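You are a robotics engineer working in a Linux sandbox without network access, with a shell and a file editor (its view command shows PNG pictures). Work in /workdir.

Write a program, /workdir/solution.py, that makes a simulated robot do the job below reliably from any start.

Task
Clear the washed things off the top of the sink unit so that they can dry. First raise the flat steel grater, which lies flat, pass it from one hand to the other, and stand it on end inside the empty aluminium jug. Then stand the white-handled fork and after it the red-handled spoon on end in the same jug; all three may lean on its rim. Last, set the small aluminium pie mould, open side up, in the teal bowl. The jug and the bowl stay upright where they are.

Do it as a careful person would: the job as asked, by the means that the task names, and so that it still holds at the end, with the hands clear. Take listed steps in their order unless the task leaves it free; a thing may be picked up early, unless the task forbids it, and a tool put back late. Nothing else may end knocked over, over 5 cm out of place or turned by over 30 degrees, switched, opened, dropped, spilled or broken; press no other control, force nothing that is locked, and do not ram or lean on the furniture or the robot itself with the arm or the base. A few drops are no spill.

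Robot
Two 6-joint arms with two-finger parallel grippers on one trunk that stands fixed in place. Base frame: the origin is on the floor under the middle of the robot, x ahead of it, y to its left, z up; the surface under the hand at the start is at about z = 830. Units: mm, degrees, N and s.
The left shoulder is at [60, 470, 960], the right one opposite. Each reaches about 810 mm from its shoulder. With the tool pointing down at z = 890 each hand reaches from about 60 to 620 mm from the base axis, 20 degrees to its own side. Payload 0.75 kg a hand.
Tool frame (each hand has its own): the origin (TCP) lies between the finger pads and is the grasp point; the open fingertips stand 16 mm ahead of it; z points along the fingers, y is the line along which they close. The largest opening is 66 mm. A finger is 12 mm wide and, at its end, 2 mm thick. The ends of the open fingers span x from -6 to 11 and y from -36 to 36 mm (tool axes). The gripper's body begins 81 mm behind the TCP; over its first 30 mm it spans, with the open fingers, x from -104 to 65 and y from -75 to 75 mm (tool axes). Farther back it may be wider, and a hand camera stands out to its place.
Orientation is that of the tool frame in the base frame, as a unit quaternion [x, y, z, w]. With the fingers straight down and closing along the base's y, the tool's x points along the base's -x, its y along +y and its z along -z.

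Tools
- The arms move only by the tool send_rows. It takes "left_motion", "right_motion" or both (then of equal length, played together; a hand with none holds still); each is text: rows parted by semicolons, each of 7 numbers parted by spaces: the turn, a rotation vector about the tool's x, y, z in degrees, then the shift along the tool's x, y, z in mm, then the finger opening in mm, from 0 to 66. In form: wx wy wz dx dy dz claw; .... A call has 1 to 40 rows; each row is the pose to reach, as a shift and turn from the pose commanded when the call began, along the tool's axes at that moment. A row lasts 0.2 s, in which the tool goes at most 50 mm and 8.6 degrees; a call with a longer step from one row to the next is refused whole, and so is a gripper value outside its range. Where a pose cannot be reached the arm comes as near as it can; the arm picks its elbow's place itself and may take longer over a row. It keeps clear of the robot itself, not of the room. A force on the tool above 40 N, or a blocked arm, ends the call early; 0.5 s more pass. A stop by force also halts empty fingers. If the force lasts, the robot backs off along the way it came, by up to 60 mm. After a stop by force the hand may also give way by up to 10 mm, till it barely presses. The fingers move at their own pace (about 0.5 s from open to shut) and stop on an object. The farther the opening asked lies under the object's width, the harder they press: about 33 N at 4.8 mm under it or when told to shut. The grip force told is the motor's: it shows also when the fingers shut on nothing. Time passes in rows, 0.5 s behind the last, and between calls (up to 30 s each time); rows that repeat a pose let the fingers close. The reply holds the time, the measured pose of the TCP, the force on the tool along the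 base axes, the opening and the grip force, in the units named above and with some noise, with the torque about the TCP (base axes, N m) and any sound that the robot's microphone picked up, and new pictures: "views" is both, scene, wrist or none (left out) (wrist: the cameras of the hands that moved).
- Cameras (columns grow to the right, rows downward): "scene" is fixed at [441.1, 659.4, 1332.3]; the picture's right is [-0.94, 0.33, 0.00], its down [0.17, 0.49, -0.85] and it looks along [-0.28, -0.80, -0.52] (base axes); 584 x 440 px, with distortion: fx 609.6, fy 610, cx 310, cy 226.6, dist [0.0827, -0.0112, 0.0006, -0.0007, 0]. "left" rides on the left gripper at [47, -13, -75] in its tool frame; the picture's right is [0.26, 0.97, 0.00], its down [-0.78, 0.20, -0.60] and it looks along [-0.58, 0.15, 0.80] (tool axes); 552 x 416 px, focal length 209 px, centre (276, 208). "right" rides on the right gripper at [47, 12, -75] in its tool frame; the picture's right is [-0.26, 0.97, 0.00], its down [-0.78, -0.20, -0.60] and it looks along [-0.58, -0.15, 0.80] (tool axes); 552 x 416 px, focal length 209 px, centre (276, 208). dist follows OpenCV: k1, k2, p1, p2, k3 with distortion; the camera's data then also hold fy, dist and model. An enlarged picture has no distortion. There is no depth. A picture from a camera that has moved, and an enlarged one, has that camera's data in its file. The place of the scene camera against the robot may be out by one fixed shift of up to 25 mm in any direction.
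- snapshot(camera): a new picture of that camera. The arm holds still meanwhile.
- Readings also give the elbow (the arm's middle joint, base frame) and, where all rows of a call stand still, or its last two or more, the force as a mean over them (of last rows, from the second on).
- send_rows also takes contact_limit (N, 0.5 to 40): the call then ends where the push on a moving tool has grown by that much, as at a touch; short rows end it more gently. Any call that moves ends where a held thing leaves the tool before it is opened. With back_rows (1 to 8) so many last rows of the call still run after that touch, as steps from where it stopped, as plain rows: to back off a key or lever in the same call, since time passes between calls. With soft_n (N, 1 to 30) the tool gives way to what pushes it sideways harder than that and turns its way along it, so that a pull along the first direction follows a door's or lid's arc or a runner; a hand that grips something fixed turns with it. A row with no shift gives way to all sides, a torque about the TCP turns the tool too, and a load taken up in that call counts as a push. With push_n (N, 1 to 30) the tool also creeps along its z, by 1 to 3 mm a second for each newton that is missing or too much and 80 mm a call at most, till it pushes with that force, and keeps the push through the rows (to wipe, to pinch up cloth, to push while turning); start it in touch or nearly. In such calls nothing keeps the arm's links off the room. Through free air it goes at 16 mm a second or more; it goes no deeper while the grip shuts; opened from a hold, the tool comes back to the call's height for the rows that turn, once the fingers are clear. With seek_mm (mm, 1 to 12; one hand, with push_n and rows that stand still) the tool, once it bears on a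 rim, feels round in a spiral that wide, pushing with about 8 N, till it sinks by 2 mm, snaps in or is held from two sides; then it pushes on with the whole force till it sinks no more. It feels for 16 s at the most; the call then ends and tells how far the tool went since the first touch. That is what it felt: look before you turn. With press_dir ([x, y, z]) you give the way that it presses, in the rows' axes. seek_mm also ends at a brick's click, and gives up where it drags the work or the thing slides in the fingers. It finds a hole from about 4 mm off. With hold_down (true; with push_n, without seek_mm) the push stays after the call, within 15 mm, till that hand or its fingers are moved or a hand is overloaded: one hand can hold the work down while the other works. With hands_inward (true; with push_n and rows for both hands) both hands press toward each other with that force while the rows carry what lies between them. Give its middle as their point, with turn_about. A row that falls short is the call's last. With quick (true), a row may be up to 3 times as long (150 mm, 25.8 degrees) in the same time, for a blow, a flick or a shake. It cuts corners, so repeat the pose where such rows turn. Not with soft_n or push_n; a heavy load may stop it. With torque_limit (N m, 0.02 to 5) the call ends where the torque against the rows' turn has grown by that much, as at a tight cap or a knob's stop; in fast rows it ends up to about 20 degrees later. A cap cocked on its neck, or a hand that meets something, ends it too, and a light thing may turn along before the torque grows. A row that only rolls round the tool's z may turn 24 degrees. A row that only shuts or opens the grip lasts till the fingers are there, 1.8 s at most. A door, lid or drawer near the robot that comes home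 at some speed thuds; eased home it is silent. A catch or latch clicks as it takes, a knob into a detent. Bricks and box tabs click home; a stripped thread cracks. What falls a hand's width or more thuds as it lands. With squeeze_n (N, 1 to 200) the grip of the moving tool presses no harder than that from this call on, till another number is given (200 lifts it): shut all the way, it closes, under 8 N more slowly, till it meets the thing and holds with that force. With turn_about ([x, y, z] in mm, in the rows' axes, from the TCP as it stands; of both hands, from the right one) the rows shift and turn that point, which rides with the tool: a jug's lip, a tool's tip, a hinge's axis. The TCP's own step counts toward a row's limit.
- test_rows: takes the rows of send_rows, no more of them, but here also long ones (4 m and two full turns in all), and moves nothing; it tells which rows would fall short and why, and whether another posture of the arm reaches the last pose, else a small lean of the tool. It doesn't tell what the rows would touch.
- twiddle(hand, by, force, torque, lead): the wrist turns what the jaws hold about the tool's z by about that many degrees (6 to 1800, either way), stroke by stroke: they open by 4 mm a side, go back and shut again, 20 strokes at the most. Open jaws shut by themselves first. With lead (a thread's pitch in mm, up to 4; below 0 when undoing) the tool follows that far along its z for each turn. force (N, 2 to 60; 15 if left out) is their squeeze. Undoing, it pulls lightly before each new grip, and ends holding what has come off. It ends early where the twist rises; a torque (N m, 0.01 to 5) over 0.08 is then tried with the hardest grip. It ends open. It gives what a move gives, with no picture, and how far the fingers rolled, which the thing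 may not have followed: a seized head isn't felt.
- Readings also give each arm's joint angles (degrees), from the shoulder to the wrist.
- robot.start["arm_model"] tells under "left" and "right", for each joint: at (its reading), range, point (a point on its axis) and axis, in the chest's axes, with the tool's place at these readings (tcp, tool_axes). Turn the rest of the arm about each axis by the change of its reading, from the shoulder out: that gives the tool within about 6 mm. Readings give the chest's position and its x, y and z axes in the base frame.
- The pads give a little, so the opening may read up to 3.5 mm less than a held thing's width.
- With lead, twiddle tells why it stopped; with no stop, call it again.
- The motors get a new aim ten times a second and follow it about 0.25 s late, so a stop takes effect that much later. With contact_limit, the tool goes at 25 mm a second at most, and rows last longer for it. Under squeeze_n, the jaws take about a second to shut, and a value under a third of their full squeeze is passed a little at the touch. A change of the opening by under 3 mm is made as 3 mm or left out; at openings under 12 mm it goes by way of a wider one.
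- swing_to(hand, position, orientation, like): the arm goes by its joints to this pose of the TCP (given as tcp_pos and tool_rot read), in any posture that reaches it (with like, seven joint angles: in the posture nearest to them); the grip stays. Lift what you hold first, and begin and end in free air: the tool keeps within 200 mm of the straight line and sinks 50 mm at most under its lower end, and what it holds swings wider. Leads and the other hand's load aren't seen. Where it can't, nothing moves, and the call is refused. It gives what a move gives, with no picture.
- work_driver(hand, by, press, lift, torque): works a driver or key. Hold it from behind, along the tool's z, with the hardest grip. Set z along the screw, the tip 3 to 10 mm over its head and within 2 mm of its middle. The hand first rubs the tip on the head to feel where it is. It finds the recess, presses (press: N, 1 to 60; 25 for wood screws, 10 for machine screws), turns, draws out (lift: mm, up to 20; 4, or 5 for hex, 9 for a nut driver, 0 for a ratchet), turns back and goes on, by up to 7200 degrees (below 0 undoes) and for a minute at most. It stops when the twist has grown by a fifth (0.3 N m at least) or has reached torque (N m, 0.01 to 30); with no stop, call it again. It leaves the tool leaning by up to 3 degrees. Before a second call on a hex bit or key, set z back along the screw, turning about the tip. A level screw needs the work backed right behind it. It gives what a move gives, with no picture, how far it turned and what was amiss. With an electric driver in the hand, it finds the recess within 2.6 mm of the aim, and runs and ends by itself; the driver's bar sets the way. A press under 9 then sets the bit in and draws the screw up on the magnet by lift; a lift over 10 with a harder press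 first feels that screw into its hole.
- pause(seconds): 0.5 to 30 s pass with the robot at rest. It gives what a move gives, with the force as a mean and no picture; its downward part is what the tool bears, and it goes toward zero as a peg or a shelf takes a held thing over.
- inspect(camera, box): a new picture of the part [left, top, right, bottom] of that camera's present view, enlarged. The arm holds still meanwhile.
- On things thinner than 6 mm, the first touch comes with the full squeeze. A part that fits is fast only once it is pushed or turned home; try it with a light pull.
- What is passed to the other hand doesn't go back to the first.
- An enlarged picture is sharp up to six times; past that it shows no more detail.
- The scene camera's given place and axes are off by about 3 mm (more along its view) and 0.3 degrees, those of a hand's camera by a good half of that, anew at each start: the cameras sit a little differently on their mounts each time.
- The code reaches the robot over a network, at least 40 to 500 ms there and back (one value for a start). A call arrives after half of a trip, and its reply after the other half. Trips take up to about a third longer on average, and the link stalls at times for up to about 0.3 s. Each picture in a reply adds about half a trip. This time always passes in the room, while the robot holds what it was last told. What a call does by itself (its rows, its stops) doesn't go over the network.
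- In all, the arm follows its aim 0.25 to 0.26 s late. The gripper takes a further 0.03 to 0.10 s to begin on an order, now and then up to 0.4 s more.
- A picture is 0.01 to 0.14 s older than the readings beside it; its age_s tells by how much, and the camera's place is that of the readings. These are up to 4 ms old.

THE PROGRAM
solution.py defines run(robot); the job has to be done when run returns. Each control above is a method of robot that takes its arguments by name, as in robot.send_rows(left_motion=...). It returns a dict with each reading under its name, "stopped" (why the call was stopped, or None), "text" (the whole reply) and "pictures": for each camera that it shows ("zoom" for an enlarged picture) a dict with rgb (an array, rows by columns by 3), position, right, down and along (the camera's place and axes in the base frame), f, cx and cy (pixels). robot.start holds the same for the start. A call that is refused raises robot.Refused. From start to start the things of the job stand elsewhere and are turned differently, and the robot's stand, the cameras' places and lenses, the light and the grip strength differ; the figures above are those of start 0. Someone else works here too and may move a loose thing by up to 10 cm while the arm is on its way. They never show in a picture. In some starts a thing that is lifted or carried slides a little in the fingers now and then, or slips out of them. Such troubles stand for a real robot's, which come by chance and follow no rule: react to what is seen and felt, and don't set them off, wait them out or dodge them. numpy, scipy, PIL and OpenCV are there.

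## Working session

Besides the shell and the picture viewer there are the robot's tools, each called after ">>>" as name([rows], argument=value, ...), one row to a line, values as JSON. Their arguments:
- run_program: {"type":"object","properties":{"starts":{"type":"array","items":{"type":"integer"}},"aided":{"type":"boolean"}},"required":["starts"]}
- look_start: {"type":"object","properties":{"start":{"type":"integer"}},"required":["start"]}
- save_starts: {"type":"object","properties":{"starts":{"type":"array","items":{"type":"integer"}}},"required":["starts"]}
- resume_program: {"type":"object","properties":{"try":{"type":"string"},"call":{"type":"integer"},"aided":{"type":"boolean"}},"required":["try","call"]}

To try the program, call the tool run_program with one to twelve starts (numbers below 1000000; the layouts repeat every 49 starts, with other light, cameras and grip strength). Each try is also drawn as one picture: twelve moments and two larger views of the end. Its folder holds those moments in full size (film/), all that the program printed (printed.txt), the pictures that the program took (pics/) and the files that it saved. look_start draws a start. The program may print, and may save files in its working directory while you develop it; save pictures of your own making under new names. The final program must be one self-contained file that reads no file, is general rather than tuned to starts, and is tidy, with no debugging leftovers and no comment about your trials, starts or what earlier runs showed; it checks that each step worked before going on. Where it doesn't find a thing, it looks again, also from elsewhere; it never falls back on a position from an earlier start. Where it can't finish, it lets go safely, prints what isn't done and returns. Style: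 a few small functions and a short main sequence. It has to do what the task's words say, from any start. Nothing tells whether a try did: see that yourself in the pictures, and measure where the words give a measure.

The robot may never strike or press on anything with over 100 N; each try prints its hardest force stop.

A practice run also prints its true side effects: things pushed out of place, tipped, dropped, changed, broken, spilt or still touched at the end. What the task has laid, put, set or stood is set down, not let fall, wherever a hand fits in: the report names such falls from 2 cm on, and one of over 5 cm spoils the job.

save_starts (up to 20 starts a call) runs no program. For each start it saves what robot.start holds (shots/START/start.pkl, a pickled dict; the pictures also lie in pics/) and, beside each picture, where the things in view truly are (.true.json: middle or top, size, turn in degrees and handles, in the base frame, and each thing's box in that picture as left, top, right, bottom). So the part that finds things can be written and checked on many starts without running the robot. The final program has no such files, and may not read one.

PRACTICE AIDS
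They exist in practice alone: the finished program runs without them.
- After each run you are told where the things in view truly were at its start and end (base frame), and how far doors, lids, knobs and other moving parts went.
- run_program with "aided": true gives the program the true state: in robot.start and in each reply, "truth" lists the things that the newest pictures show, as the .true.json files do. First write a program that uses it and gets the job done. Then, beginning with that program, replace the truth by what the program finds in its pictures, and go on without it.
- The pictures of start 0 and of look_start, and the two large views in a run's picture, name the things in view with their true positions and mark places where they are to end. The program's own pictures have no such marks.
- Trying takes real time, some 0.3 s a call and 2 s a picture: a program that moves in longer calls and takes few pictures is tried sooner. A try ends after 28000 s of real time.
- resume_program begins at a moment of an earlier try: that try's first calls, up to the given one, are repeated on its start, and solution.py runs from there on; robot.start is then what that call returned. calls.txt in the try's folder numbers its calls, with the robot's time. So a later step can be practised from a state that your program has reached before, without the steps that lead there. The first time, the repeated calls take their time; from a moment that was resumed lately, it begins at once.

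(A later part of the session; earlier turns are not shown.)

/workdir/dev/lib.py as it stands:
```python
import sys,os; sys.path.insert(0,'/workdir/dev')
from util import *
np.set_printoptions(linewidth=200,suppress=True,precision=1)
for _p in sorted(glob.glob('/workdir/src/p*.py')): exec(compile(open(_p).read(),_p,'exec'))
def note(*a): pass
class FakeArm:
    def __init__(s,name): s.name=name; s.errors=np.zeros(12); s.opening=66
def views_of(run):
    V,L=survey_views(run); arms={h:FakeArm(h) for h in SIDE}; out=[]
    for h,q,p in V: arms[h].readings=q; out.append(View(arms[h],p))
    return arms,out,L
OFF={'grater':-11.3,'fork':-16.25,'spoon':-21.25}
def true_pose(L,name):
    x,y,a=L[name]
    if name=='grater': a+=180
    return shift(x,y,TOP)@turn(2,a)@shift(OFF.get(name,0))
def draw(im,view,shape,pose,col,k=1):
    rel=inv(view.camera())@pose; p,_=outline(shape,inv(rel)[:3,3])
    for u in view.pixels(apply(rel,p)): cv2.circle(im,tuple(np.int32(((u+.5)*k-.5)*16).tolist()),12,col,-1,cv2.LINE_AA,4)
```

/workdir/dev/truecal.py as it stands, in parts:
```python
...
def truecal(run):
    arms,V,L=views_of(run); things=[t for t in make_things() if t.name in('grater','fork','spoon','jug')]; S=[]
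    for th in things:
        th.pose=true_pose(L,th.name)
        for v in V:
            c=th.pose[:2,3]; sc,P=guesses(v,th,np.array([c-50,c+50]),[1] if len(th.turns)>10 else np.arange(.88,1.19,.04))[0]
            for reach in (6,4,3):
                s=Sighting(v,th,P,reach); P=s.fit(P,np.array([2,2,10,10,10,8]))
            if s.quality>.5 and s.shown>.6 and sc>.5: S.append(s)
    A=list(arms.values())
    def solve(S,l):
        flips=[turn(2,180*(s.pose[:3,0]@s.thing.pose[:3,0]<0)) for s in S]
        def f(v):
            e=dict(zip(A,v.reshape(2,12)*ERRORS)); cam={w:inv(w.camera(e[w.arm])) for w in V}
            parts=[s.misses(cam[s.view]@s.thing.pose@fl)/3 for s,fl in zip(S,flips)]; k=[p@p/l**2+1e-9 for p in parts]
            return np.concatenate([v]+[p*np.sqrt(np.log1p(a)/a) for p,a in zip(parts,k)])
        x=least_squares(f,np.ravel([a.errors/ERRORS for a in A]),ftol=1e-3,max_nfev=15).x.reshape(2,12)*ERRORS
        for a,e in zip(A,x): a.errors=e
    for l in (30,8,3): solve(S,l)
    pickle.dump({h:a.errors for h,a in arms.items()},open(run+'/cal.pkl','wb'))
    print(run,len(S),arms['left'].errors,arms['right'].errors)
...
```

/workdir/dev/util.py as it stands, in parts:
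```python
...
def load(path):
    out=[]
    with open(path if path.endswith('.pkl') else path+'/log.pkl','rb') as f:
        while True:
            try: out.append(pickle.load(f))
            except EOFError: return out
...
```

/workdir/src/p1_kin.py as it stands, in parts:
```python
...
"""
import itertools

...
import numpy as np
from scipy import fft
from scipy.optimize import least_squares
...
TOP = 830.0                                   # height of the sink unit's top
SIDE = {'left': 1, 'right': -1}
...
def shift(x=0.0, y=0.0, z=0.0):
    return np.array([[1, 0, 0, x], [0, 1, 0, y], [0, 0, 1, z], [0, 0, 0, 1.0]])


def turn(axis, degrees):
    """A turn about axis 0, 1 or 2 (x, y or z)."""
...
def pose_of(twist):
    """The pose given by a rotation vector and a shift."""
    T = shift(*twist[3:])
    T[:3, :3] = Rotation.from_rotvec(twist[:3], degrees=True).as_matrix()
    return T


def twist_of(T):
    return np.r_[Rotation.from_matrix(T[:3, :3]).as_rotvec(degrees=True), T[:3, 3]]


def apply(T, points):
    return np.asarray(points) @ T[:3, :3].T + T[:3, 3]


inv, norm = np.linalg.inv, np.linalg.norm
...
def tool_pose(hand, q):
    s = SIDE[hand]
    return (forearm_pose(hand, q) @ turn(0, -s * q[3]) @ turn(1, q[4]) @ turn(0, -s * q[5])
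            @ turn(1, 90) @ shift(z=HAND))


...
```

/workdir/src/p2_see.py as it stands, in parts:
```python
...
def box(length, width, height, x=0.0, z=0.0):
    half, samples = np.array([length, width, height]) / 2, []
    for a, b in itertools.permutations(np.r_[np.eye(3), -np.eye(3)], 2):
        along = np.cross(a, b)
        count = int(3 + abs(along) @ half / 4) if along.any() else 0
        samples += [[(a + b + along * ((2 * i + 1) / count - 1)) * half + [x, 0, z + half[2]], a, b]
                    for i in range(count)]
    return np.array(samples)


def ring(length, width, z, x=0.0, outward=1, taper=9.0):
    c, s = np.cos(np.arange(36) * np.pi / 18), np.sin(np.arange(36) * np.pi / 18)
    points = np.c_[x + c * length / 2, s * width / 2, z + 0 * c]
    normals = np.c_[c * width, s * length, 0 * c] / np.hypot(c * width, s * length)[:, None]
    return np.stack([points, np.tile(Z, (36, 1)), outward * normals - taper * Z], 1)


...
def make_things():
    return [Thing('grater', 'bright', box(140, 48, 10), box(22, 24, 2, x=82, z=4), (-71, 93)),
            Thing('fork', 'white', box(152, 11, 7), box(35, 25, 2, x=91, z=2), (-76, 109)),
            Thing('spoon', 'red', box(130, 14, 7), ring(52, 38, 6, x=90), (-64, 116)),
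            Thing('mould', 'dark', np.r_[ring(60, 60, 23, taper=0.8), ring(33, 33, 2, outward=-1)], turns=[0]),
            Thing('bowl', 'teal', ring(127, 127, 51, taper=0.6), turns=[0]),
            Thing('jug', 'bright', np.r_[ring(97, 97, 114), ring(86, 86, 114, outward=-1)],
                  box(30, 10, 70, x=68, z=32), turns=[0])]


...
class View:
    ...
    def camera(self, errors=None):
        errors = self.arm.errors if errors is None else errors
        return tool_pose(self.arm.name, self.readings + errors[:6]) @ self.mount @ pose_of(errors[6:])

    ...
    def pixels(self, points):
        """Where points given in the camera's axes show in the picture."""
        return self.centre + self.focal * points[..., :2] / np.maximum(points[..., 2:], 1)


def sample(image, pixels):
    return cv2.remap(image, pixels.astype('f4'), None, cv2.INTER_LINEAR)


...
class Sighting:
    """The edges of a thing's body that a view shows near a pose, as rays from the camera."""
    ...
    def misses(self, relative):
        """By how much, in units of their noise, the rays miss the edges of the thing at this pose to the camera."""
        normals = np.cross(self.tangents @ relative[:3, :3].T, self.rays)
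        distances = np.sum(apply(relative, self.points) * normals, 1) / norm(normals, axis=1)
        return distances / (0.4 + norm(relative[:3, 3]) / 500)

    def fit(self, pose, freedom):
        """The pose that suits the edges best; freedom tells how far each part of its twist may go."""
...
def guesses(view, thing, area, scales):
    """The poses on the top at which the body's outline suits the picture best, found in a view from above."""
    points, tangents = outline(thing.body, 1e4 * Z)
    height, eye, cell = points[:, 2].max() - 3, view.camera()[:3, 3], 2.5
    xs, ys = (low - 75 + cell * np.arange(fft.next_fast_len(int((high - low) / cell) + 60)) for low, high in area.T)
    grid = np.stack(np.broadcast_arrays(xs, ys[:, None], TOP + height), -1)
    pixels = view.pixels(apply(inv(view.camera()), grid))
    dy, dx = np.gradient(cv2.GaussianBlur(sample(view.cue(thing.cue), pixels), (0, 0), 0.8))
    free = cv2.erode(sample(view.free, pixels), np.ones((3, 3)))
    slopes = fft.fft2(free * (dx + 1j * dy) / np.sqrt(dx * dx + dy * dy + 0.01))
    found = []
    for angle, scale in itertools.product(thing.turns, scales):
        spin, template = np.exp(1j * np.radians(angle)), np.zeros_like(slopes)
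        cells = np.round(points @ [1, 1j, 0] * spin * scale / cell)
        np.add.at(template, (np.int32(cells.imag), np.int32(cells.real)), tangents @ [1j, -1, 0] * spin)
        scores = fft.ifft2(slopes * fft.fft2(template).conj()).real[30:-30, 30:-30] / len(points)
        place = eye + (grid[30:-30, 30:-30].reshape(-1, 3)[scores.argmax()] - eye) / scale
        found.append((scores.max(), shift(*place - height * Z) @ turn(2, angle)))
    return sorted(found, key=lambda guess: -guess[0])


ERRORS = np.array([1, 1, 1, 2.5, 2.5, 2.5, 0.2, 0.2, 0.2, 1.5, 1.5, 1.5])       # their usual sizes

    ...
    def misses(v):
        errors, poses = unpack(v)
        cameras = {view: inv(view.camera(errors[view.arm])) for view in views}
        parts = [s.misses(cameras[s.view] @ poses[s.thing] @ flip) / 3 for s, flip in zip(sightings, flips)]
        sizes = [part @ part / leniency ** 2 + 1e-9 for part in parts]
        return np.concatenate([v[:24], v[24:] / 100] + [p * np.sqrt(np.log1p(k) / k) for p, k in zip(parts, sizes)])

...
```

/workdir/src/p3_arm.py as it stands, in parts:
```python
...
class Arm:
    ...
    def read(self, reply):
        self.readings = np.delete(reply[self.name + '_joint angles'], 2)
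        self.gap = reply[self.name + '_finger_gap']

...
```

View /workdir/v/w.png

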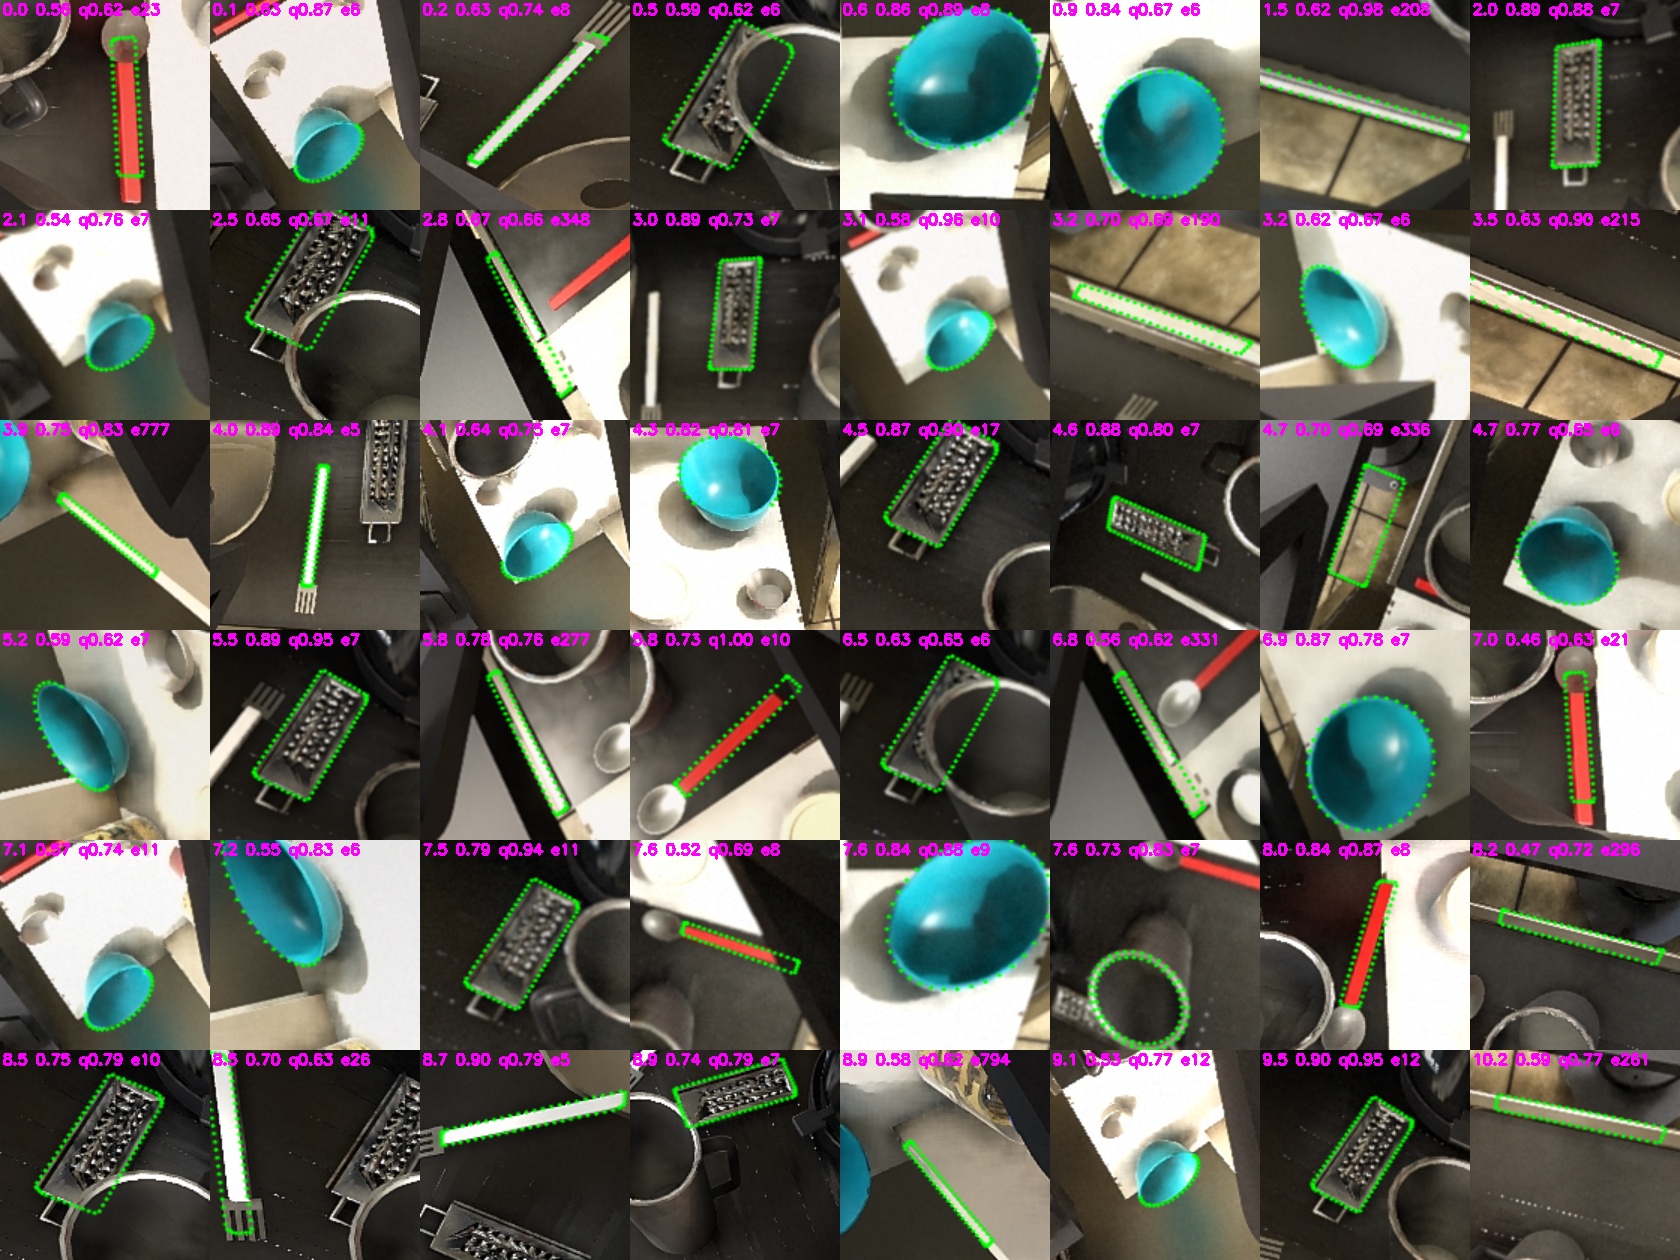

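```bash
cd /workdir; python3 - <<'E'
s=open('/workdir/src/p2_see.py').read()
s=s.replace("count = int(3 + abs(along) @ half / 4) if along.any() else 0","count = int(6 + abs(along) @ half / 6) if along.any() else 0")
s=s.replace("np.r_[ring(60, 60, 23, taper=0.8), ring(33, 33, 2, outward=-1)]","ring(60, 60, 23, taper=0.8)").replace("dy * dy + 0.01)","dy * dy + 0.02)")
open('/workdir/src/p2_see.py','w').write(s)
s=open('/workdir/dev/truecal.py').read()
s=s.replace("if t.name in('grater','fork','spoon','jug')","if t.name!='mould'").replace("s.quality>.5 and s.shown>.6 and sc>.5","s.quality>.6 and s.shown>.6 and sc>.5")
s=s.replace("    pickle.dump({h","""    S=[]
    for th in things:
        for v in V:
            P=th.pose
            for reach in (7,4):
                s=Sighting(v,th,P,reach); P=s.fit(P,np.array([.5,.5,3,5,5,2]))
            if s.quality>.7 and s.shown>.5: S.append(s)
    solve(S,3); pickle.dump([(V.index(s.view),s.thing.name,s.points,s.tangents,s.rays,s.pose) for s in S],open(run+'/sight.pkl','wb'))
    pickle.dump({h""")
open('/workdir/dev/truecal.py','w').write(s)
E
OMP_NUM_THREADS=1 timeout 300 python3 dev/truecal.py runs/009_start{0,1,2,3,4,5,6,7,8,9,10} | cut -c1-150
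cat > /tmp/g.py <<'E'
import sys; sys.path.insert(0,'/workdir/dev')
from lib import *
np.set_printoptions(precision=2)
D={}
for s in range(11):
    run=f'runs/009_start{s}'; arms,V,L=views_of(run)
    for h,e in pickle.load(open(run+'/cal.pkl','rb')).items(): arms[h].errors=e
    SS=pickle.load(open(run+'/sight.pkl','rb'))
    for i,v in enumerate(V):
        S=[]
        for j,n,p,t,r,P in SS:
            if j==i: o=Sighting.__new__(Sighting); o.points,o.tangents,o.rays=p,t,r; S.append((o,true_pose(L,n)))
        if len(S)<2: continue
        k=np.array([1,1,1,3,3,3]); f=lambda x:np.concatenate([x]+[o.misses(inv(v.camera()@pose_of(x*k))@P)/3 for o,P in S])
        x=least_squares(f,np.zeros(6),loss='soft_l1').x
        D.setdefault(i,[]).append(np.r_[x*k,len(S),np.sqrt(np.mean(f(x*0)[6:]**2))*3,np.sqrt(np.mean(f(x)[6:]**2))*3])
for i in sorted(D): d=np.array(D[i]); print(i,len(d),'mean',d.mean(0),'sd',d[:,:6].std(0))
E
OMP_NUM_THREADS=1 timeout 200 python3 /tmp/g.py
```

```text
runs/009_start0 32 [ 0.1  0.6 -0.8 -1.7  2.  -2.4  0.   0.   0.   1.1 -0.5  1.4] [-1.6  0.4 -0.7  2.1  2.2 -0.4 -0.1 -0.1 -0.1  0.2  0.2  4.6]
runs/009_start1 28 [-0.1 -0.4  0.9  1.1 -1.6  2.  -0.1  0.  -0.   0.9  1.1 -0.9] [-1.9 -0.4  0.3  4.6  0.6  2.3  0.  -0.   0.  -0.6  0.2  1.8]
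runs/009_start2 33 [-0.7  0.  -0.4  1.5  1.1 -2.8 -0.1  0.1  0.1  0.9 -0.6  1.5] [-1.5 -0.5  0.6  4.4 -0.6 -2.8  0.1  0.1  0.   1.1  2.3 -1.7]
runs/009_start3 32 [ 0.1  0.2 -0.4 -1.2  0.7  2.9 -0.1  0.1  0.   0.9  1.1 -1.2] [-0.2 -0.5  0.8  1.4 -1.1 -2.7 -0.1  0.3  0.1  2.   2.2 -1.2]
runs/009_start4 33 [-0.3 -0.5  0.7  1.6 -1.4  3.7  0.2  0.  -0.   0.9  1.1 -2.4] [-0.7 -0.1  0.6  1.7 -0.6 -1.1  0.1  0.2  0.2  0.7 -1.1 -3.3]
runs/009_start5 29 [ 1.9  0.4 -0.2 -3.6 -1.9  1.3 -0.  -0.  -0.   0.5 -1.1 -1.3] [ 0.1  0.3 -0.5 -0.9  1.3 -2.5 -0.1  0.1  0.1  0.2  1.5 -0.3]
runs/009_start6 30 [-0.1 -0.1  0.4  0.6 -0.7 -1.5 -0.1  0.   0.1 -0.8  2.   1.9] [-0.2 -0.5  1.4  2.6 -2.9  0.5 -0.1  0.3  0.2  0.7  0.8 -3.3]
runs/009_start7 28 [ 0.8  0.7 -0.5 -3.3  0.7  0.6 -0.   0.2  0.1  1.1 -0.8 -0.6] [ 0.2 -1.   1.4  1.6 -3.3 -1.  -0.   0.1  0.1  0.5 -1.1 -3.6]
runs/009_start8 33 [-0.1 -0.1  0.4  0.8 -0.8 -0.5  0.1  0.1  0.   1.1 -0.4  0.2] [-1.   0.1 -0.3  1.7  1.4 -1.8 -0.  -0.1 -0.  -1.1  0.4  3.3]
runs/009_start9 35 [ 0.9  0.1  0.5 -1.  -2.4  2.8 -0.2 -0.1 -0.2  1.8  1.3  1.6] [ 0.8  0.3  0.2 -1.5 -1.  -1.1  0.1  0.1  0.1 -0.2  0.6 -0.1]
runs/009_start10 31 [-0.5  0.6 -0.6 -0.3  2.6 -3.4 -0.1  0.1  0.1  2.3 -0.7  1.8] [-0.1 -0.1  0.3  0.8 -0.7  0.7  0.2  0.1  0.1  0.9 -0.5  0.9]
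0 11 mean [ 0.02 -0.03 -0.01  0.25 -0.08  0.28  3.73  0.94  0.73] sd [0.13 0.22 0.14 1.3  1.67 0.69]
1 11 mean [ 0.06 -0.07  0.02  0.43  0.41 -0.49  3.64  0.74  0.55] sd [0.13 0.19 0.1  1.16 0.81 1.11]
2 10 mean [ 0.1   0.05 -0.12 -0.06  0.67  0.49  3.3   0.86  0.69] sd [0.25 0.13 0.2  0.89 1.35 0.59]
3 11 mean [-0.14  0.03 -0.   -0.26 -0.93  0.28  3.55  0.75  0.62] sd [0.13 0.21 0.11 1.42 0.93 0.59]
4 11 mean [-0.04 -0.01  0.12  0.28 -0.43  0.17  3.82  0.73  0.57] sd [0.1  0.23 0.17 1.31 0.69 0.56]
5 9 mean [-0.01  0.04  0.14 -0.37  0.12 -0.04  3.22  1.21  0.99] sd [0.2  0.32 0.22 1.42 1.47 0.83]
6 10 mean [ 0.08  0.06 -0.   -0.26  0.66  0.35  3.2   0.85  0.7 ] sd [0.15 0.14 0.15 0.85 1.05 0.46]
7 10 mean [ 0.08  0.1   0.06 -0.55  0.55  0.52  2.7   0.98  0.72] sd [0.23 0.14 0.24 0.64 1.38 0.91]
8 11 mean [-0.05 -0.03  0.11 -0.06 -0.09  0.03  2.45  1.04  0.82] sd [0.18 0.18 0.2  0.79 0.93 1.63]
9 11 mean [-0.05 -0.01 -0.04  0.16 -0.22 -0.38  2.64  0.95  0.64] sd [0.13 0.18 0.19 0.85 0.92 1.22]
```

```bash
cd /workdir; sed -i 's/0.2, 0.2, 0.2, 1.5, 1.5, 1.5\]/0.2, 0.2, 0.2, 1.5, 1.5, 2.5]/' src/p2_see.py; cat > /tmp/h.py <<'E'
import sys; sys.path.insert(0,'/workdir/dev')
from lib import *
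out=[]
for s,z in ((0,830),(9,830)):
    run=f'runs/009_start{s}'; arms,V,L=views_of(run)
    for h,e in pickle.load(open(run+'/cal.pkl','rb')).items(): arms[h].errors=e
    xs=np.arange(760,120,-1.); ys=np.arange(480,-700,-1.)
    g=np.stack(np.broadcast_arrays(xs[:,None],ys,z),-1); ims=[]
    for v in V:
        px=v.pixels(apply(inv(v.camera()),g)); im=sample(v.rgb,px).astype('f4'); im[sample(v.free,px)<.9]=np.nan; ims.append(im)
    im=np.uint8(np.nan_to_num(np.nanmedian(ims,0))).copy()
    for x in range(200,760,100): cv2.line(im,(0,760-x),(1180,760-x),(0,255,0)); cv2.putText(im,str(x),(0,757-x),0,.5,(0,255,255))
    for y in range(-600,480,100): cv2.line(im,(480-y,0),(480-y,640),(0,255,0)); cv2.putText(im,str(y),(482-y,12),0,.5,(0,255,255))
    out.append(im)
cv2.imwrite('v/w.png',np.vstack(out)[...,::-1])
E
OMP_NUM_THREADS=1 timeout 200 python3 /tmp/h.py 2>/dev/null; python3 - <<'E'
import json,glob
seen={}
for f in glob.glob('/workdir/shots/[02678]/pics/*.true.json'):
    for t in json.load(open(f))['things']:
        seen.setdefault((t['name'],tuple(t.get('centre',t.get('top',[]))) if t['name'] in('lid',) else 0),t)
for k,t in sorted(seen.items(),key=str): print({a:b for a,b in t.items() if a not in('box','tilt')})
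E
```

```text
{'name': 'aluminium jug', 'centre': [330.0, -40.0, 888.0], 'size': [130.0, 94.0, 115.0], 'yaw': -3.0, 'foot_top_z': [830.0, 945.0]}
{'name': 'bowl', 'centre': [324.0, -483.0, 855.0], 'size': [124.0, 118.0, 51.0], 'yaw': 117.0, 'foot_top_z': [830.0, 881.0]}
{'name': 'caneco', 'top': [312.0, -39.0, 834.0], 'size': [63.0, 63.0], 'yaw': -3.0}
{'name': 'cumin jar', 'centre': [530.0, -430.0, 1145.0], 'size': [68.0, 68.0, 90.0], 'yaw': 20.0, 'foot_top_z': [1100.0, 1190.0]}
{'name': 'flat grater', 'centre': [418.0, 80.0, 835.0], 'size': [48.0, 10.0, 164.0], 'yaw': -90.0, 'foot_top_z': [830.0, 840.0]}
{'name': 'food tub', 'centre': [410.0, -260.0, 844.0], 'size': [78.0, 78.0, 27.0], 'yaw': -90.0, 'foot_top_z': [830.0, 857.0]}
{'name': 'fork', 'centre': [375.0, 181.0, 833.0], 'size': [185.0, 24.0, 7.0], 'yaw': -149.0, 'foot_top_z': [830.0, 837.0]}
{'name': 'kettle lid', 'centre': [595.0, 13.0, 1045.0], 'handles': [[601.0, 29.0, 1068.0]], 'moves': 'turns', 'axis': [0.94, -0.34, 0.0], 'pivot': [575.0, -41.0, 1045.0], 'now': -0.0, 'shut_open': [0.0, 82.0]}
{'name': 'kettle switch', 'centre': [486.0, -2.0, 868.0], 'handles': [[481.0, -3.0, 872.0]], 'moves': 'turns', 'axis': [0.17, -0.99, 0.0], 'pivot': [525.0, 4.0, 868.0], 'now': 0.0, 'shut_open': [0.0, 14.0]}
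{'name': 'kettle', 'centre': [585.0, -13.0, 944.0], 'size': [219.0, 156.0, 196.0], 'yaw': -110.0, 'foot_top_z': [846.0, 1042.0], 'handles': [[553.0, -101.0, 959.0]]}
{'name': 'lid', 'centre': [410.0, -260.0, 856.0], 'size': [86.0, 86.0, 10.0], 'yaw': -90.0, 'foot_top_z': [851.0, 861.0]}
{'name': 'lid', 'centre': [530.0, -220.0, 965.0], 'size': [77.0, 76.0, 13.0], 'yaw': -160.0, 'foot_top_z': [958.0, 971.0]}
{'name': 'lid', 'centre': [530.0, -335.0, 955.0], 'size': [68.0, 68.0, 13.0], 'yaw': -100.0, 'foot_top_z': [948.0, 961.0]}
{'name': 'lid', 'centre': [530.0, -445.0, 975.0], 'size': [72.0, 71.0, 13.0], 'yaw': -40.0, 'foot_top_z': [968.0, 981.0]}
{'name': 'palm jar', 'centre': [530.0, -350.0, 1150.0], 'size': [52.0, 52.0, 100.0], 'yaw': -40.0, 'foot_top_z': [1100.0, 1200.0]}
{'name': 'paprika jar', 'centre': [530.0, -180.0, 1175.0], 'size': [90.0, 90.0, 150.0], 'yaw': -160.0, 'foot_top_z': [1100.0, 1250.0]}
{'name': 'pepper jar', 'centre': [530.0, -280.0, 1155.0], 'size': [52.0, 52.0, 110.0], 'yaw': -100.0, 'foot_top_z': [1100.0, 1210.0]}
{'name': 'pie mould', 'centre': [289.0, -285.0, 842.0], 'size': [62.0, 54.0, 23.0], 'yaw': -89.0, 'foot_top_z': [830.0, 853.0]}
{'name': 'spoon', 'centre': [368.0, -167.0, 834.0], 'size': [172.0, 36.0, 7.0], 'yaw': 164.0, 'foot_top_z': [830.0, 837.0]}
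```

View /workdir/v/w.png

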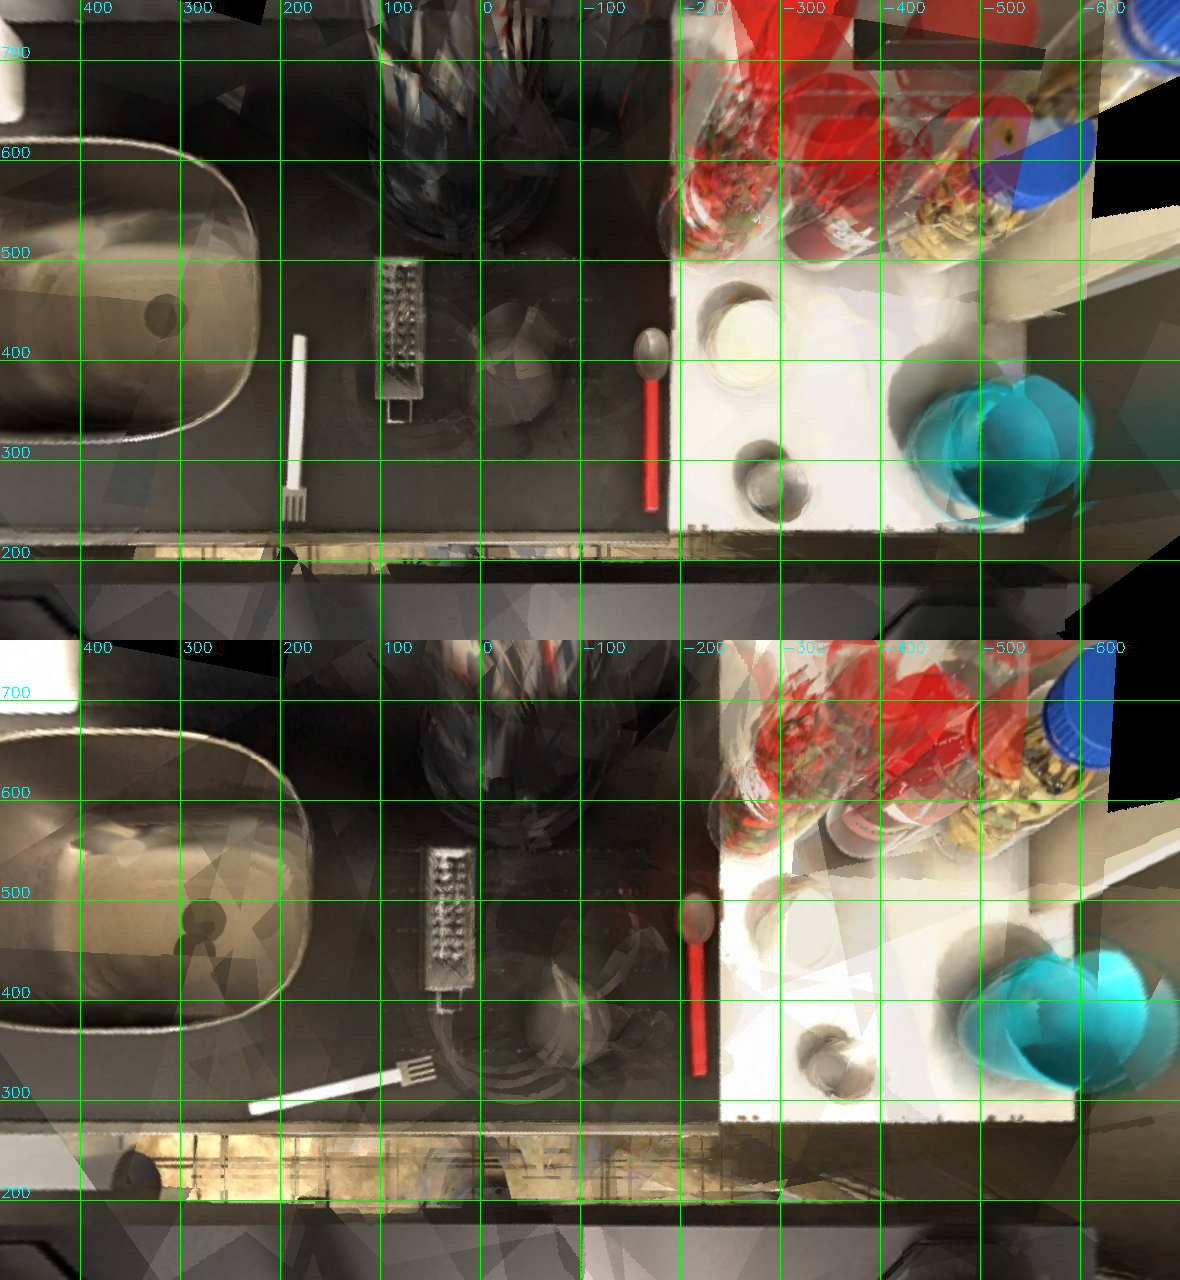

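```bash
cd /workdir
cat > src/p2_see.py <<'E'


# ---------------------------------------------------------------- the things' shapes
# A shape is a list of edge samples: a point and the normals of the two faces that meet there.
# A sample lies on the outline where its first face looks at the camera and the second away.

def box(length, width, height, x=0.0, z=0.0):
    half, samples = np.array([length, width, height]) / 2, []
    for a, b in itertools.permutations(np.r_[np.eye(3), -np.eye(3)], 2):
        along = np.cross(a, b)
        count = int(6 + abs(along) @ half / 6) if along.any() else 0
        samples += [[(a + b + along * ((2 * i + 1) / count - 1)) * half + [x, 0, z + half[2]], a, b]
                    for i in range(count)]
    return np.array(samples)


def ring(length, width, z, x=0.0, outward=1, taper=9.0):
    c, s = np.cos(np.arange(36) * np.pi / 18), np.sin(np.arange(36) * np.pi / 18)
    points = np.c_[x + c * length / 2, s * width / 2, z + 0 * c]
    normals = np.c_[c * width, s * length, 0 * c] / np.hypot(c * width, s * length)[:, None]
    return np.stack([points, np.tile(Z, (36, 1)), outward * normals - taper * Z], 1)


def corner(side):
    """The near left corner of a flat square."""
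    samples = box(side, side, 0)
    return samples[(samples[:, 0] @ [1, -1, 0] < 0) & (samples[:, 1, 2] > 0)]


CUES = {'bright': lambda r, g, b: np.log(r + g + b + 0.2),
        'dark': lambda r, g, b: -2 * np.log(r + g + b + 0.6),
        'white': lambda r, g, b: np.minimum(r, b) ** 1.5,
        'red': lambda r, g, b: np.maximum(r - np.maximum(g, b), 0) / (r + 0.15),
        'teal': lambda r, g, b: np.maximum(np.minimum(g, b) - r, 0) / (g + 0.15)}


@dataclass(eq=False)
class Thing:
    name: str
    cue: str                    # in which the body stands out
    body: np.ndarray
    tail: np.ndarray = None     # a head, loop or handle on the x side, which tells how the thing is turned
    ends: tuple = None          # of a long thing, along its x
    width: float = 0            # at which it is gripped
    pose: np.ndarray = None     # its origin is under the middle of its body


def make_things():
    return [Thing('board', 'white', corner(140)),
            Thing('jug', 'bright', np.r_[ring(97, 97, 114), ring(86, 86, 114, outward=-1)],
                  np.r_[box(28, 10, 10, x=68, z=92), box(10, 10, 60, x=78, z=40)]),
            Thing('bowl', 'teal', ring(127, 127, 51, taper=0.6)),
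            Thing('grater', 'bright', box(140, 48, 10), box(21, 24, 2, x=83, z=4), (-72, 93), 48),
            Thing('fork', 'white', box(152, 11, 7), box(35, 25, 2, x=91, z=2), (-76, 109), 12),
            Thing('spoon', 'red', box(130, 14, 7), ring(52, 38, 6, x=90), (-64, 116), 12),
            Thing('mould', 'dark', ring(60, 60, 23, taper=0.8), width=58)]


# ---------------------------------------------------------------- seeing

FINGERS = [[(0, 135), (215, 132), (215, 175), (100, 365), (70, 416), (0, 416)],     # in the left picture
           [(330, 170), (352, 165), (470, 215), (552, 230), (552, 416), (375, 416)]]
AREA = np.array([[215, -600], [570, 300]])      # the part of the top on which things may lie
ERRORS = np.array([1, 1, 1, 2.5, 2.5, 2.5, 0.2, 0.2, 0.2, 1.5, 1.5, 2.5])       # usual sizes of an arm's errors
ROUGH, LEVEL = np.array([2, 2, 10, 10, 10, 8]), np.array([0.3, 0.3, 10, 10, 10, 1])     # freedoms of a fit


class View:
    """A picture from an arm's camera."""

    def __init__(self, arm, picture):
        self.arm, self.readings, self.rgb = arm, arm.readings, picture['rgb']
        self.focal, self.centre = picture['f'], np.array([picture['cx'], picture['cy']])
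        told = shift(*picture['position'])
        told[:3, :3] = np.c_[picture['right'], picture['down'], picture['along']]
        self.mount = inv(tool_pose(arm.name, self.readings)) @ told
        free = cv2.fillPoly(np.ones(self.rgb.shape[:2], 'f4'), np.int32(FINGERS), 0)[:, ::SIDE[arm.name]]
        self.free = cv2.erode(free, np.ones((5, 5)))
        self.cues = {}

    def camera(self, errors=None):
        errors = self.arm.errors if errors is None else errors
        return tool_pose(self.arm.name, self.readings + errors[:6]) @ self.mount @ pose_of(errors[6:])

    def cue(self, name):
        if name not in self.cues:
            colours = cv2.GaussianBlur(self.rgb.astype('f4') / 255, (0, 0), 0.7)
            self.cues[name] = CUES[name](*np.moveaxis(colours, 2, 0))
        return self.cues[name]

    def pixels(self, points):
        """Where points given in the camera's axes show in the picture."""
        return self.centre + self.focal * points[..., :2] / np.maximum(points[..., 2:], 1)


def sample(image, pixels):
    return cv2.remap(image, pixels.astype('f4'), None, cv2.INTER_LINEAR)


def outline(shape, eye):
    """The points and tangents of the samples that make the outline as seen from eye."""
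    facing = np.einsum('ikj,ij->ik', shape[:, 1:], eye - shape[:, 0]) > 0
    shape = shape[facing[:, 0] & ~facing[:, 1]]
    tangents = np.cross(shape[:, 1], shape[:, 2])
    return shape[:, 0], tangents / norm(tangents, axis=1)[:, None]


class Sighting:
    """The edges that a view shows within reach mm of a thing's outline at a pose, as rays from the camera."""

    def __init__(self, view, thing, pose, reach, tail=False):
        self.view, self.thing, self.pose = view, thing, pose
        relative = inv(view.camera()) @ pose
        self.points, self.tangents = outline(thing.tail if tail else thing.body, inv(relative)[:3, 3])
        seen = apply(relative, self.points)
        at = view.pixels(seen)
        along = view.pixels(apply(relative, self.points + self.tangents)) - at
        across = (along[:, ::-1] * [-1, 1] / (norm(along, axis=1)[:, None] + 1e-9))[:, None]
        step = np.maximum(reach * view.focal / np.maximum(seen[:, 2], 20), 1.5)[:, None, None] / 8
        lines = at[:, None] + step * np.arange(-8, 9)[:, None] * across
        cue, half = view.cue('bright' if tail else thing.cue), np.maximum(1, step) * across
        drop = sample(cue, lines - half) - sample(cue, lines + half)
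        drop = abs(drop) if tail else drop
        best = 1 + np.argmax(drop[:, 1:-1] * np.cos(np.arange(-7, 8) / 7), 1)
        before, self.contrast, after = (drop[np.arange(len(drop)), best + k] for k in (-1, 0, 1))
        nudge = np.clip((after - before) / (2 * (2 * self.contrast - before - after) + 1e-9), -1, 1)
        found = at + ((best - 8 + nudge)[:, None, None] * step * across)[:, 0]
        self.rays = np.c_[(found - view.centre) / view.focal, np.ones(len(found))]
        self.shown = sample(view.free, lines).min(1) > 0.9
        self.good = self.shown & (self.contrast > 0.1) & (abs(nudge) < 1)

    def misses(self, relative):
        """By how much, in units of their noise, the good rays miss the edges at this pose to the camera."""
        normals = np.cross(self.tangents[self.good] @ relative[:3, :3].T, self.rays[self.good])
        distances = np.sum(apply(relative, self.points[self.good]) * normals, 1) / norm(normals, axis=1)
        return distances / (0.4 + norm(relative[:3, 3]) / 500)

    def fit(self, freedom):
        """Moves the pose onto the edges, each part of its twist by about its freedom, and rates the result."""
        relative = inv(self.view.camera()) @ self.pose
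        best = least_squares(lambda v: np.r_[self.misses(relative @ pose_of(v * freedom)), v], np.zeros(6),
                             loss='cauchy', xtol=1e-3, ftol=1e-3, max_nfev=20)
        self.pose = self.pose @ pose_of(best.x * freedom)
        self.good[self.good] = abs(best.fun[:-6]) < 2
        weights = np.maximum(self.tangents @ np.c_[X, -X, Y, -Y], 0) ** 2
        sides = (self.good @ weights + 1e-3) / (weights.sum(0) + 1e-3)
        self.quality = self.good.sum() / max(self.shown.sum(), len(self.good) / 2)
        self.whole, self.pinned = sides.min(), min(sides[:2].max(), sides[2:].max())
        return self


def sight(view, thing, pose, freedom=LEVEL):
    for reach in (7, 4, 3):
        sighting = Sighting(view, thing, pose, reach).fit(freedom)
        pose = sighting.pose
    return sighting


def search(view, thing, area=AREA, scales=(1,)):
    """The pose on the top at which the body's outline suits the picture best, found in a view from above."""
    points, tangents = outline(thing.body, 1e4 * Z)
    height, eye, cell = points[:, 2].max() - 3, view.camera()[:3, 3], 2.5
    xs, ys = (low - 75 + cell * np.arange(fft.next_fast_len(int((high - low) / cell) + 60)) for low, high in area.T)
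    grid = np.stack(np.broadcast_arrays(xs, ys[:, None], TOP + height), -1)
    pixels = view.pixels(apply(inv(view.camera()), grid))
    dy, dx = np.gradient(cv2.GaussianBlur(sample(view.cue(thing.cue), pixels), (0, 0), 0.8))
    free = cv2.erode(sample(view.free, pixels), np.ones((3, 3)))
    slopes = fft.fft2(free * (dx + 1j * dy) / np.sqrt(dx * dx + dy * dy + 0.02))
    found = []
    for angle, scale in itertools.product(range(0, 180, 4), [1]) if thing.ends else itertools.product([0], scales):
        spin, template = np.exp(1j * np.radians(angle)), np.zeros_like(slopes)
        cells = np.round(points @ [1, 1j, 0] * spin * scale / cell)
        np.add.at(template, (np.int32(cells.imag), np.int32(cells.real)), tangents @ [1j, -1, 0] * spin)
        scores = fft.ifft2(slopes * fft.fft2(template).conj()).real[30:-30, 30:-30]
        place = eye + (grid[30:-30, 30:-30].reshape(-1, 3)[scores.argmax()] - eye) / scale
        found.append((scores.max(), shift(*place - height * Z) @ turn(2, angle)))
    return max(found, key=lambda guess: guess[0])[1]


def level(pose):
    """The nearest pose that lies flat on the top."""
    return shift(*pose[:2, 3], TOP) @ turn(2, np.degrees(np.arctan2(pose[1, 0], pose[0, 0])))


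def orient(thing, views):
    """Turns the thing's pose so that its tail lies where the views show edges."""
    def evidence(pose):
        tails = [Sighting(view, thing, pose, 2.5, tail=True) for view in views]
        contrasts = np.concatenate([tail.contrast[tail.shown] for tail in tails])
        return np.mean(np.r_[np.minimum(contrasts, 0.3), [0.15] * 8])

    if thing.tail is not None:
        thing.pose = max((thing.pose @ turn(2, a) for a in range(0, 360, 180 if thing.ends else 6)), key=evidence)


def calibrate(arms, sightings, leniency=3):
    """Finds the arms' errors and the things' places that best explain the sightings; odd ones count little."""
    things, views = list({s.thing: 0 for s in sightings}), list({s.view: 0 for s in sightings})
    flips = [turn(2, 180 * (s.pose[:3, 0] @ s.thing.pose[:3, 0] < 0)) for s in sightings]

    def unpack(v):
        errors = dict(zip(arms, v[:24].reshape(2, 12) * ERRORS))
        return errors, {t: t.pose @ shift(x, y) @ turn(2, a) for t, (x, y, a) in zip(things, v[24:].reshape(-1, 3))}

    def misses(v):
        errors, poses = unpack(v)
        cameras = {view: inv(view.camera(errors[view.arm])) for view in views}
        parts = [s.misses(cameras[s.view] @ poses[s.thing] @ flip) / 3 for s, flip in zip(sightings, flips)]
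        sizes = [part @ part / leniency ** 2 + 1e-9 for part in parts]
        return np.concatenate([v[:24], v[24:] / 20] + [p * np.sqrt(np.log1p(k) / k) for p, k in zip(parts, sizes)])

    start = np.r_[np.ravel([arm.errors / ERRORS for arm in arms]), np.zeros(3 * len(things))]
    errors, poses = unpack(least_squares(misses, start, ftol=1e-3, max_nfev=12).x)
    for arm in arms:
        arm.errors = errors[arm]
    for thing in things:
        thing.pose = poses[thing]


def interpret(arms, things, views):
    """Finds things in the views and calibrates the arms on them."""
    sightings = []
    for thing in things:
        seen = [sight(view, thing, search(view, thing, scales=np.arange(0.88, 1.19, 0.04)), ROUGH) for view in views]
        seen = [s for s in seen if s.quality > 0.65 and s.whole > 0.4]
        agreeing = [[t for t in seen if norm((s.pose - t.pose)[:2, 3]) < 55] for s in seen]
        group = max(agreeing, key=lambda group: sum(s.quality for s in group), default=[])
        if len(group) > 1:
            thing.pose = level(max(group, key=lambda s: s.quality).pose)
            sightings += group
    for leniency in (30, 8, 3):
        calibrate(arms, sightings, leniency)
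    found = [thing for thing in things if thing.pose is not None]
    sightings = [sight(view, thing, thing.pose) for thing in found for view in views]
    sightings = [s for s in sightings if s.quality > 0.7]
    calibrate(arms, sightings)
    for thing in found:
        orient(thing, views)
    return sightings
E
sed -i 's/^import itertools$/import itertools\nfrom dataclasses import dataclass/' src/p1_kin.py
cat > dev/t_survey.py <<'E'
import sys; sys.path.insert(0,'/workdir/dev')
from lib import *
import time
for run in sys.argv[1:]:
    arms,V,L=views_of(run); t0=time.time(); things=make_things()[:-1]; S=interpret(list(arms.values()),things,V); out=''
    L['board']=np.array([L['grater'][0]-120,L['grater'][1]-339,0])
    for th in things:
        if th.pose is None: out+=f' {th.name} NONE'; continue
        T=true_pose(L,th.name); D=inv(T)@th.pose; e=(th.pose-T)[:2,3]
        out+=f' {th.name[:2]}{sum(s.thing is th for s in S)} {e[0]:4.1f},{e[1]:4.1f}'+(f',{twist_of(D)[2]:4.0f}' if th.name!='bowl' else '')
    print(run[5:],f'{time.time()-t0:.0f}s',out,flush=True)
    pickle.dump({h:a.errors for h,a in arms.items()},open(run+'/cal2.pkl','wb'))
E
(OMP_NUM_THREADS=1 timeout 400 python3 dev/t_survey.py runs/009_start{0,1,2,3,4,5} > /tmp/o1 2>&1 &  OMP_NUM_THREADS=1 timeout 400 python3 dev/t_survey.py runs/009_start{6,7,8,9,10} >/tmp/o2 2>&1; wait); cat /tmp/o1 /tmp/o2
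```

```text
Traceback (most recent call last):
  File "/workdir/dev/t_survey.py", line 5, in <module>
    arms,V,L=views_of(run); t0=time.time(); things=make_things()[:-1]; S=interpret(list(arms.values()),things,V); out=''
                                                                         ~~~~~~~~~^^^^^^^^^^^^^^^^^^^^^^^^^^^^^^
  File "/workdir/src/p2_see.py", line 224, in interpret
    seen = [sight(view, thing, search(view, thing, scales=np.arange(0.88, 1.19, 0.04)), ROUGH) for view in views]
            ~~~~~^^^^^^^^^^^^^^^^^^^^^^^^^^^^^^^^^^^^^^^^^^^^^^^^^^^^^^^^^^^^^^^^^^^^^^^^^^^^^
  File "/workdir/src/p2_see.py", line 154, in sight
    sighting = Sighting(view, thing, pose, reach).fit(freedom)
               ~~~~~~~~^^^^^^^^^^^^^^^^^^^^^^^^^^
  File "/workdir/src/p2_see.py", line 122, in __init__
    drop = sample(cue, lines - half) - sample(cue, lines + half)
           ~~~~~~^^^^^^^^^^^^^^^^^^^
  File "/workdir/src/p2_see.py", line 97, in sample
    return cv2.remap(image, pixels.astype('f4'), None, cv2.INTER_LINEAR)
           ~~~~~~~~~^^^^^^^^^^^^^^^^^^^^^^^^^^^^^^^^^^^^^^^^^^^^^^^^^^^^
cv2.error: OpenCV(4.12.0) /io/opencv/modules/imgproc/src/imgwarp.cpp:1703: error: (-215:Assertion failed) !_map1.empty() in function 'remap'

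Traceback (most recent call last):
  File "/workdir/dev/t_survey.py", line 5, in <module>
    arms,V,L=views_of(run); t0=time.time(); things=make_things()[:-1]; S=interpret(list(arms.values()),things,V); out=''
                                                                         ~~~~~~~~~^^^^^^^^^^^^^^^^^^^^^^^^^^^^^^
  File "/workdir/src/p2_see.py", line 224, in interpret
    seen = [sight(view, thing, search(view, thing, scales=np.arange(0.88, 1.19, 0.04)), ROUGH) for view in views]
            ~~~~~^^^^^^^^^^^^^^^^^^^^^^^^^^^^^^^^^^^^^^^^^^^^^^^^^^^^^^^^^^^^^^^^^^^^^^^^^^^^^
  File "/workdir/src/p2_see.py", line 154, in sight
    sighting = Sighting(view, thing, pose, reach).fit(freedom)
               ~~~~~~~~^^^^^^^^^^^^^^^^^^^^^^^^^^
  File "/workdir/src/p2_see.py", line 122, in __init__
    drop = sample(cue, lines - half) - sample(cue, lines + half)
           ~~~~~~^^^^^^^^^^^^^^^^^^^
  File "/workdir/src/p2_see.py", line 97, in sample
    return cv2.remap(image, pixels.astype('f4'), None, cv2.INTER_LINEAR)
           ~~~~~~~~~^^^^^^^^^^^^^^^^^^^^^^^^^^^^^^^^^^^^^^^^^^^^^^^^^^^^
cv2.error: OpenCV(4.12.0) /io/opencv/modules/imgproc/src/imgwarp.cpp:1703: error: (-215:Assertion failed) !_map1.empty() in function 'remap'
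```

```bash
cd /workdir; python3 - <<'E'
s=open('/workdir/src/p2_see.py').read()
s=s.replace('''    samples = box(side, side, 0)
    return samples[(samples[:, 0] @ [1, -1, 0] < 0) & (samples[:, 1, 2] > 0)]
''','''    return np.array([[side / 2 * out + t * np.cross(Z, out), Z, out - 9 * Z]
                     for out in (-X, Y) for t in np.linspace(-side / 2, side / 2, 18)])
''')
s=s.replace("return cv2.remap(image, pixels.astype('f4'), None, cv2.INTER_LINEAR)","return ndimage.map_coordinates(image, [pixels[..., 1], pixels[..., 0]], order=1)")
s=s.replace("max(self.shown.sum(), len(self.good) / 2)","max(self.shown.sum(), len(self.good) / 2, 1)")
open('/workdir/src/p2_see.py','w').write(s)
E
sed -i 's/^from scipy import fft$/from scipy import fft, ndimage/' src/p1_kin.py
(OMP_NUM_THREADS=1 timeout 400 python3 dev/t_survey.py runs/009_start{0,1,2,3,4,5} > /tmp/o1 2>&1 &  OMP_NUM_THREADS=1 timeout 400 python3 dev/t_survey.py runs/009_start{6,7,8,9,10} >/tmp/o2 2>&1; wait); cat /tmp/o1 /tmp/o2 | tail -30
```

```text
009_start0 30s  bo8 -6.2, 0.6,  -0 ju9 -7.1, 2.4,   1 bo1 -7.0,-0.3 gr5 -7.6, 2.8,  -0 fo3 -8.0, 3.4,  -0 sp4 -7.5, 1.1,  -0
009_start1 25s  bo5  1.3,-6.3,  -0 ju7  3.4,-3.3,   2 bo2 -2.8,-6.0 gr3  5.5,-3.4,  -0 fo1  4.0,-1.9,  -0 sp1  5.1,-6.8,  -1
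009_start2 27s  bo7  1.6, 3.1,   0 ju6 -1.8, 4.7,   3 bo2  1.2, 3.5 gr1 -2.2, 8.4,   1 fo2 -2.1, 6.8,   0 sp5 -1.0, 4.4,   0
009_start3 20s  bo10  2.3, 0.4,   0 ju5  0.7, 2.0,  -0 bo2  2.3, 2.4 gr3  0.9, 1.6,   0 fo1 -0.8, 3.7,   1 sp2  1.9, 2.0,   1
009_start4 20s  bo8  2.4,-2.7,  -0 ju9  3.4,-2.3, 168 bo2 -0.1,-0.6 gr7  4.7,-0.7,  -0 fo3  4.5,-0.5,  -0 sp0  2.0,-1.6,  -1
009_start5 16s  bo6  0.3,-6.0,  -1 ju7  1.9,-4.5,   1 bowl NONE gr6  4.1,-5.2,  -1 fo3  4.2,-5.2,  -0 sp1  2.5,-6.8,  -1
009_start6 22s  bo7  9.5, 3.1,   1 ju9  5.2, 3.4,   3 bo2 10.0, 3.3 gr4  4.1, 5.2,   0 fo5  3.0, 4.5,   1 sp1  8.3, 4.2,   1
009_start7 15s  bo2 -11.2, 4.0,   1 ju5 10.7, 8.1,   2 bo1 21.3,-3.2 gr5  7.8, 9.9,   1 fo3  4.5, 8.1,   2 sp4 12.8, 5.4,   1
009_start8 19s  bo7  0.1,-1.6,  -0 ju9 -1.0,-0.0,  -3 bo0 -3.6,-2.8 gr5  0.5,-0.5,  -0 fo4  0.6, 0.1,   0 sp6  0.1,-1.6,   0
009_start9 16s  bo5  4.2,-3.8,  -0 ju9  5.5,-1.6,  -0 bo3  2.1,-4.2 gr4  6.6,-1.9,  -0 fo7  5.8,-0.0,  -0 sp2  3.4,-3.3,  -0
009_start10 13s  bo8  1.5, 1.3,   1 ju10 -2.7, 3.5,   2 bowl NONE gr5 -4.3, 3.9,   1 fo6 -5.8, 3.5,   1 sp3 -0.8, 2.1,  -0
```

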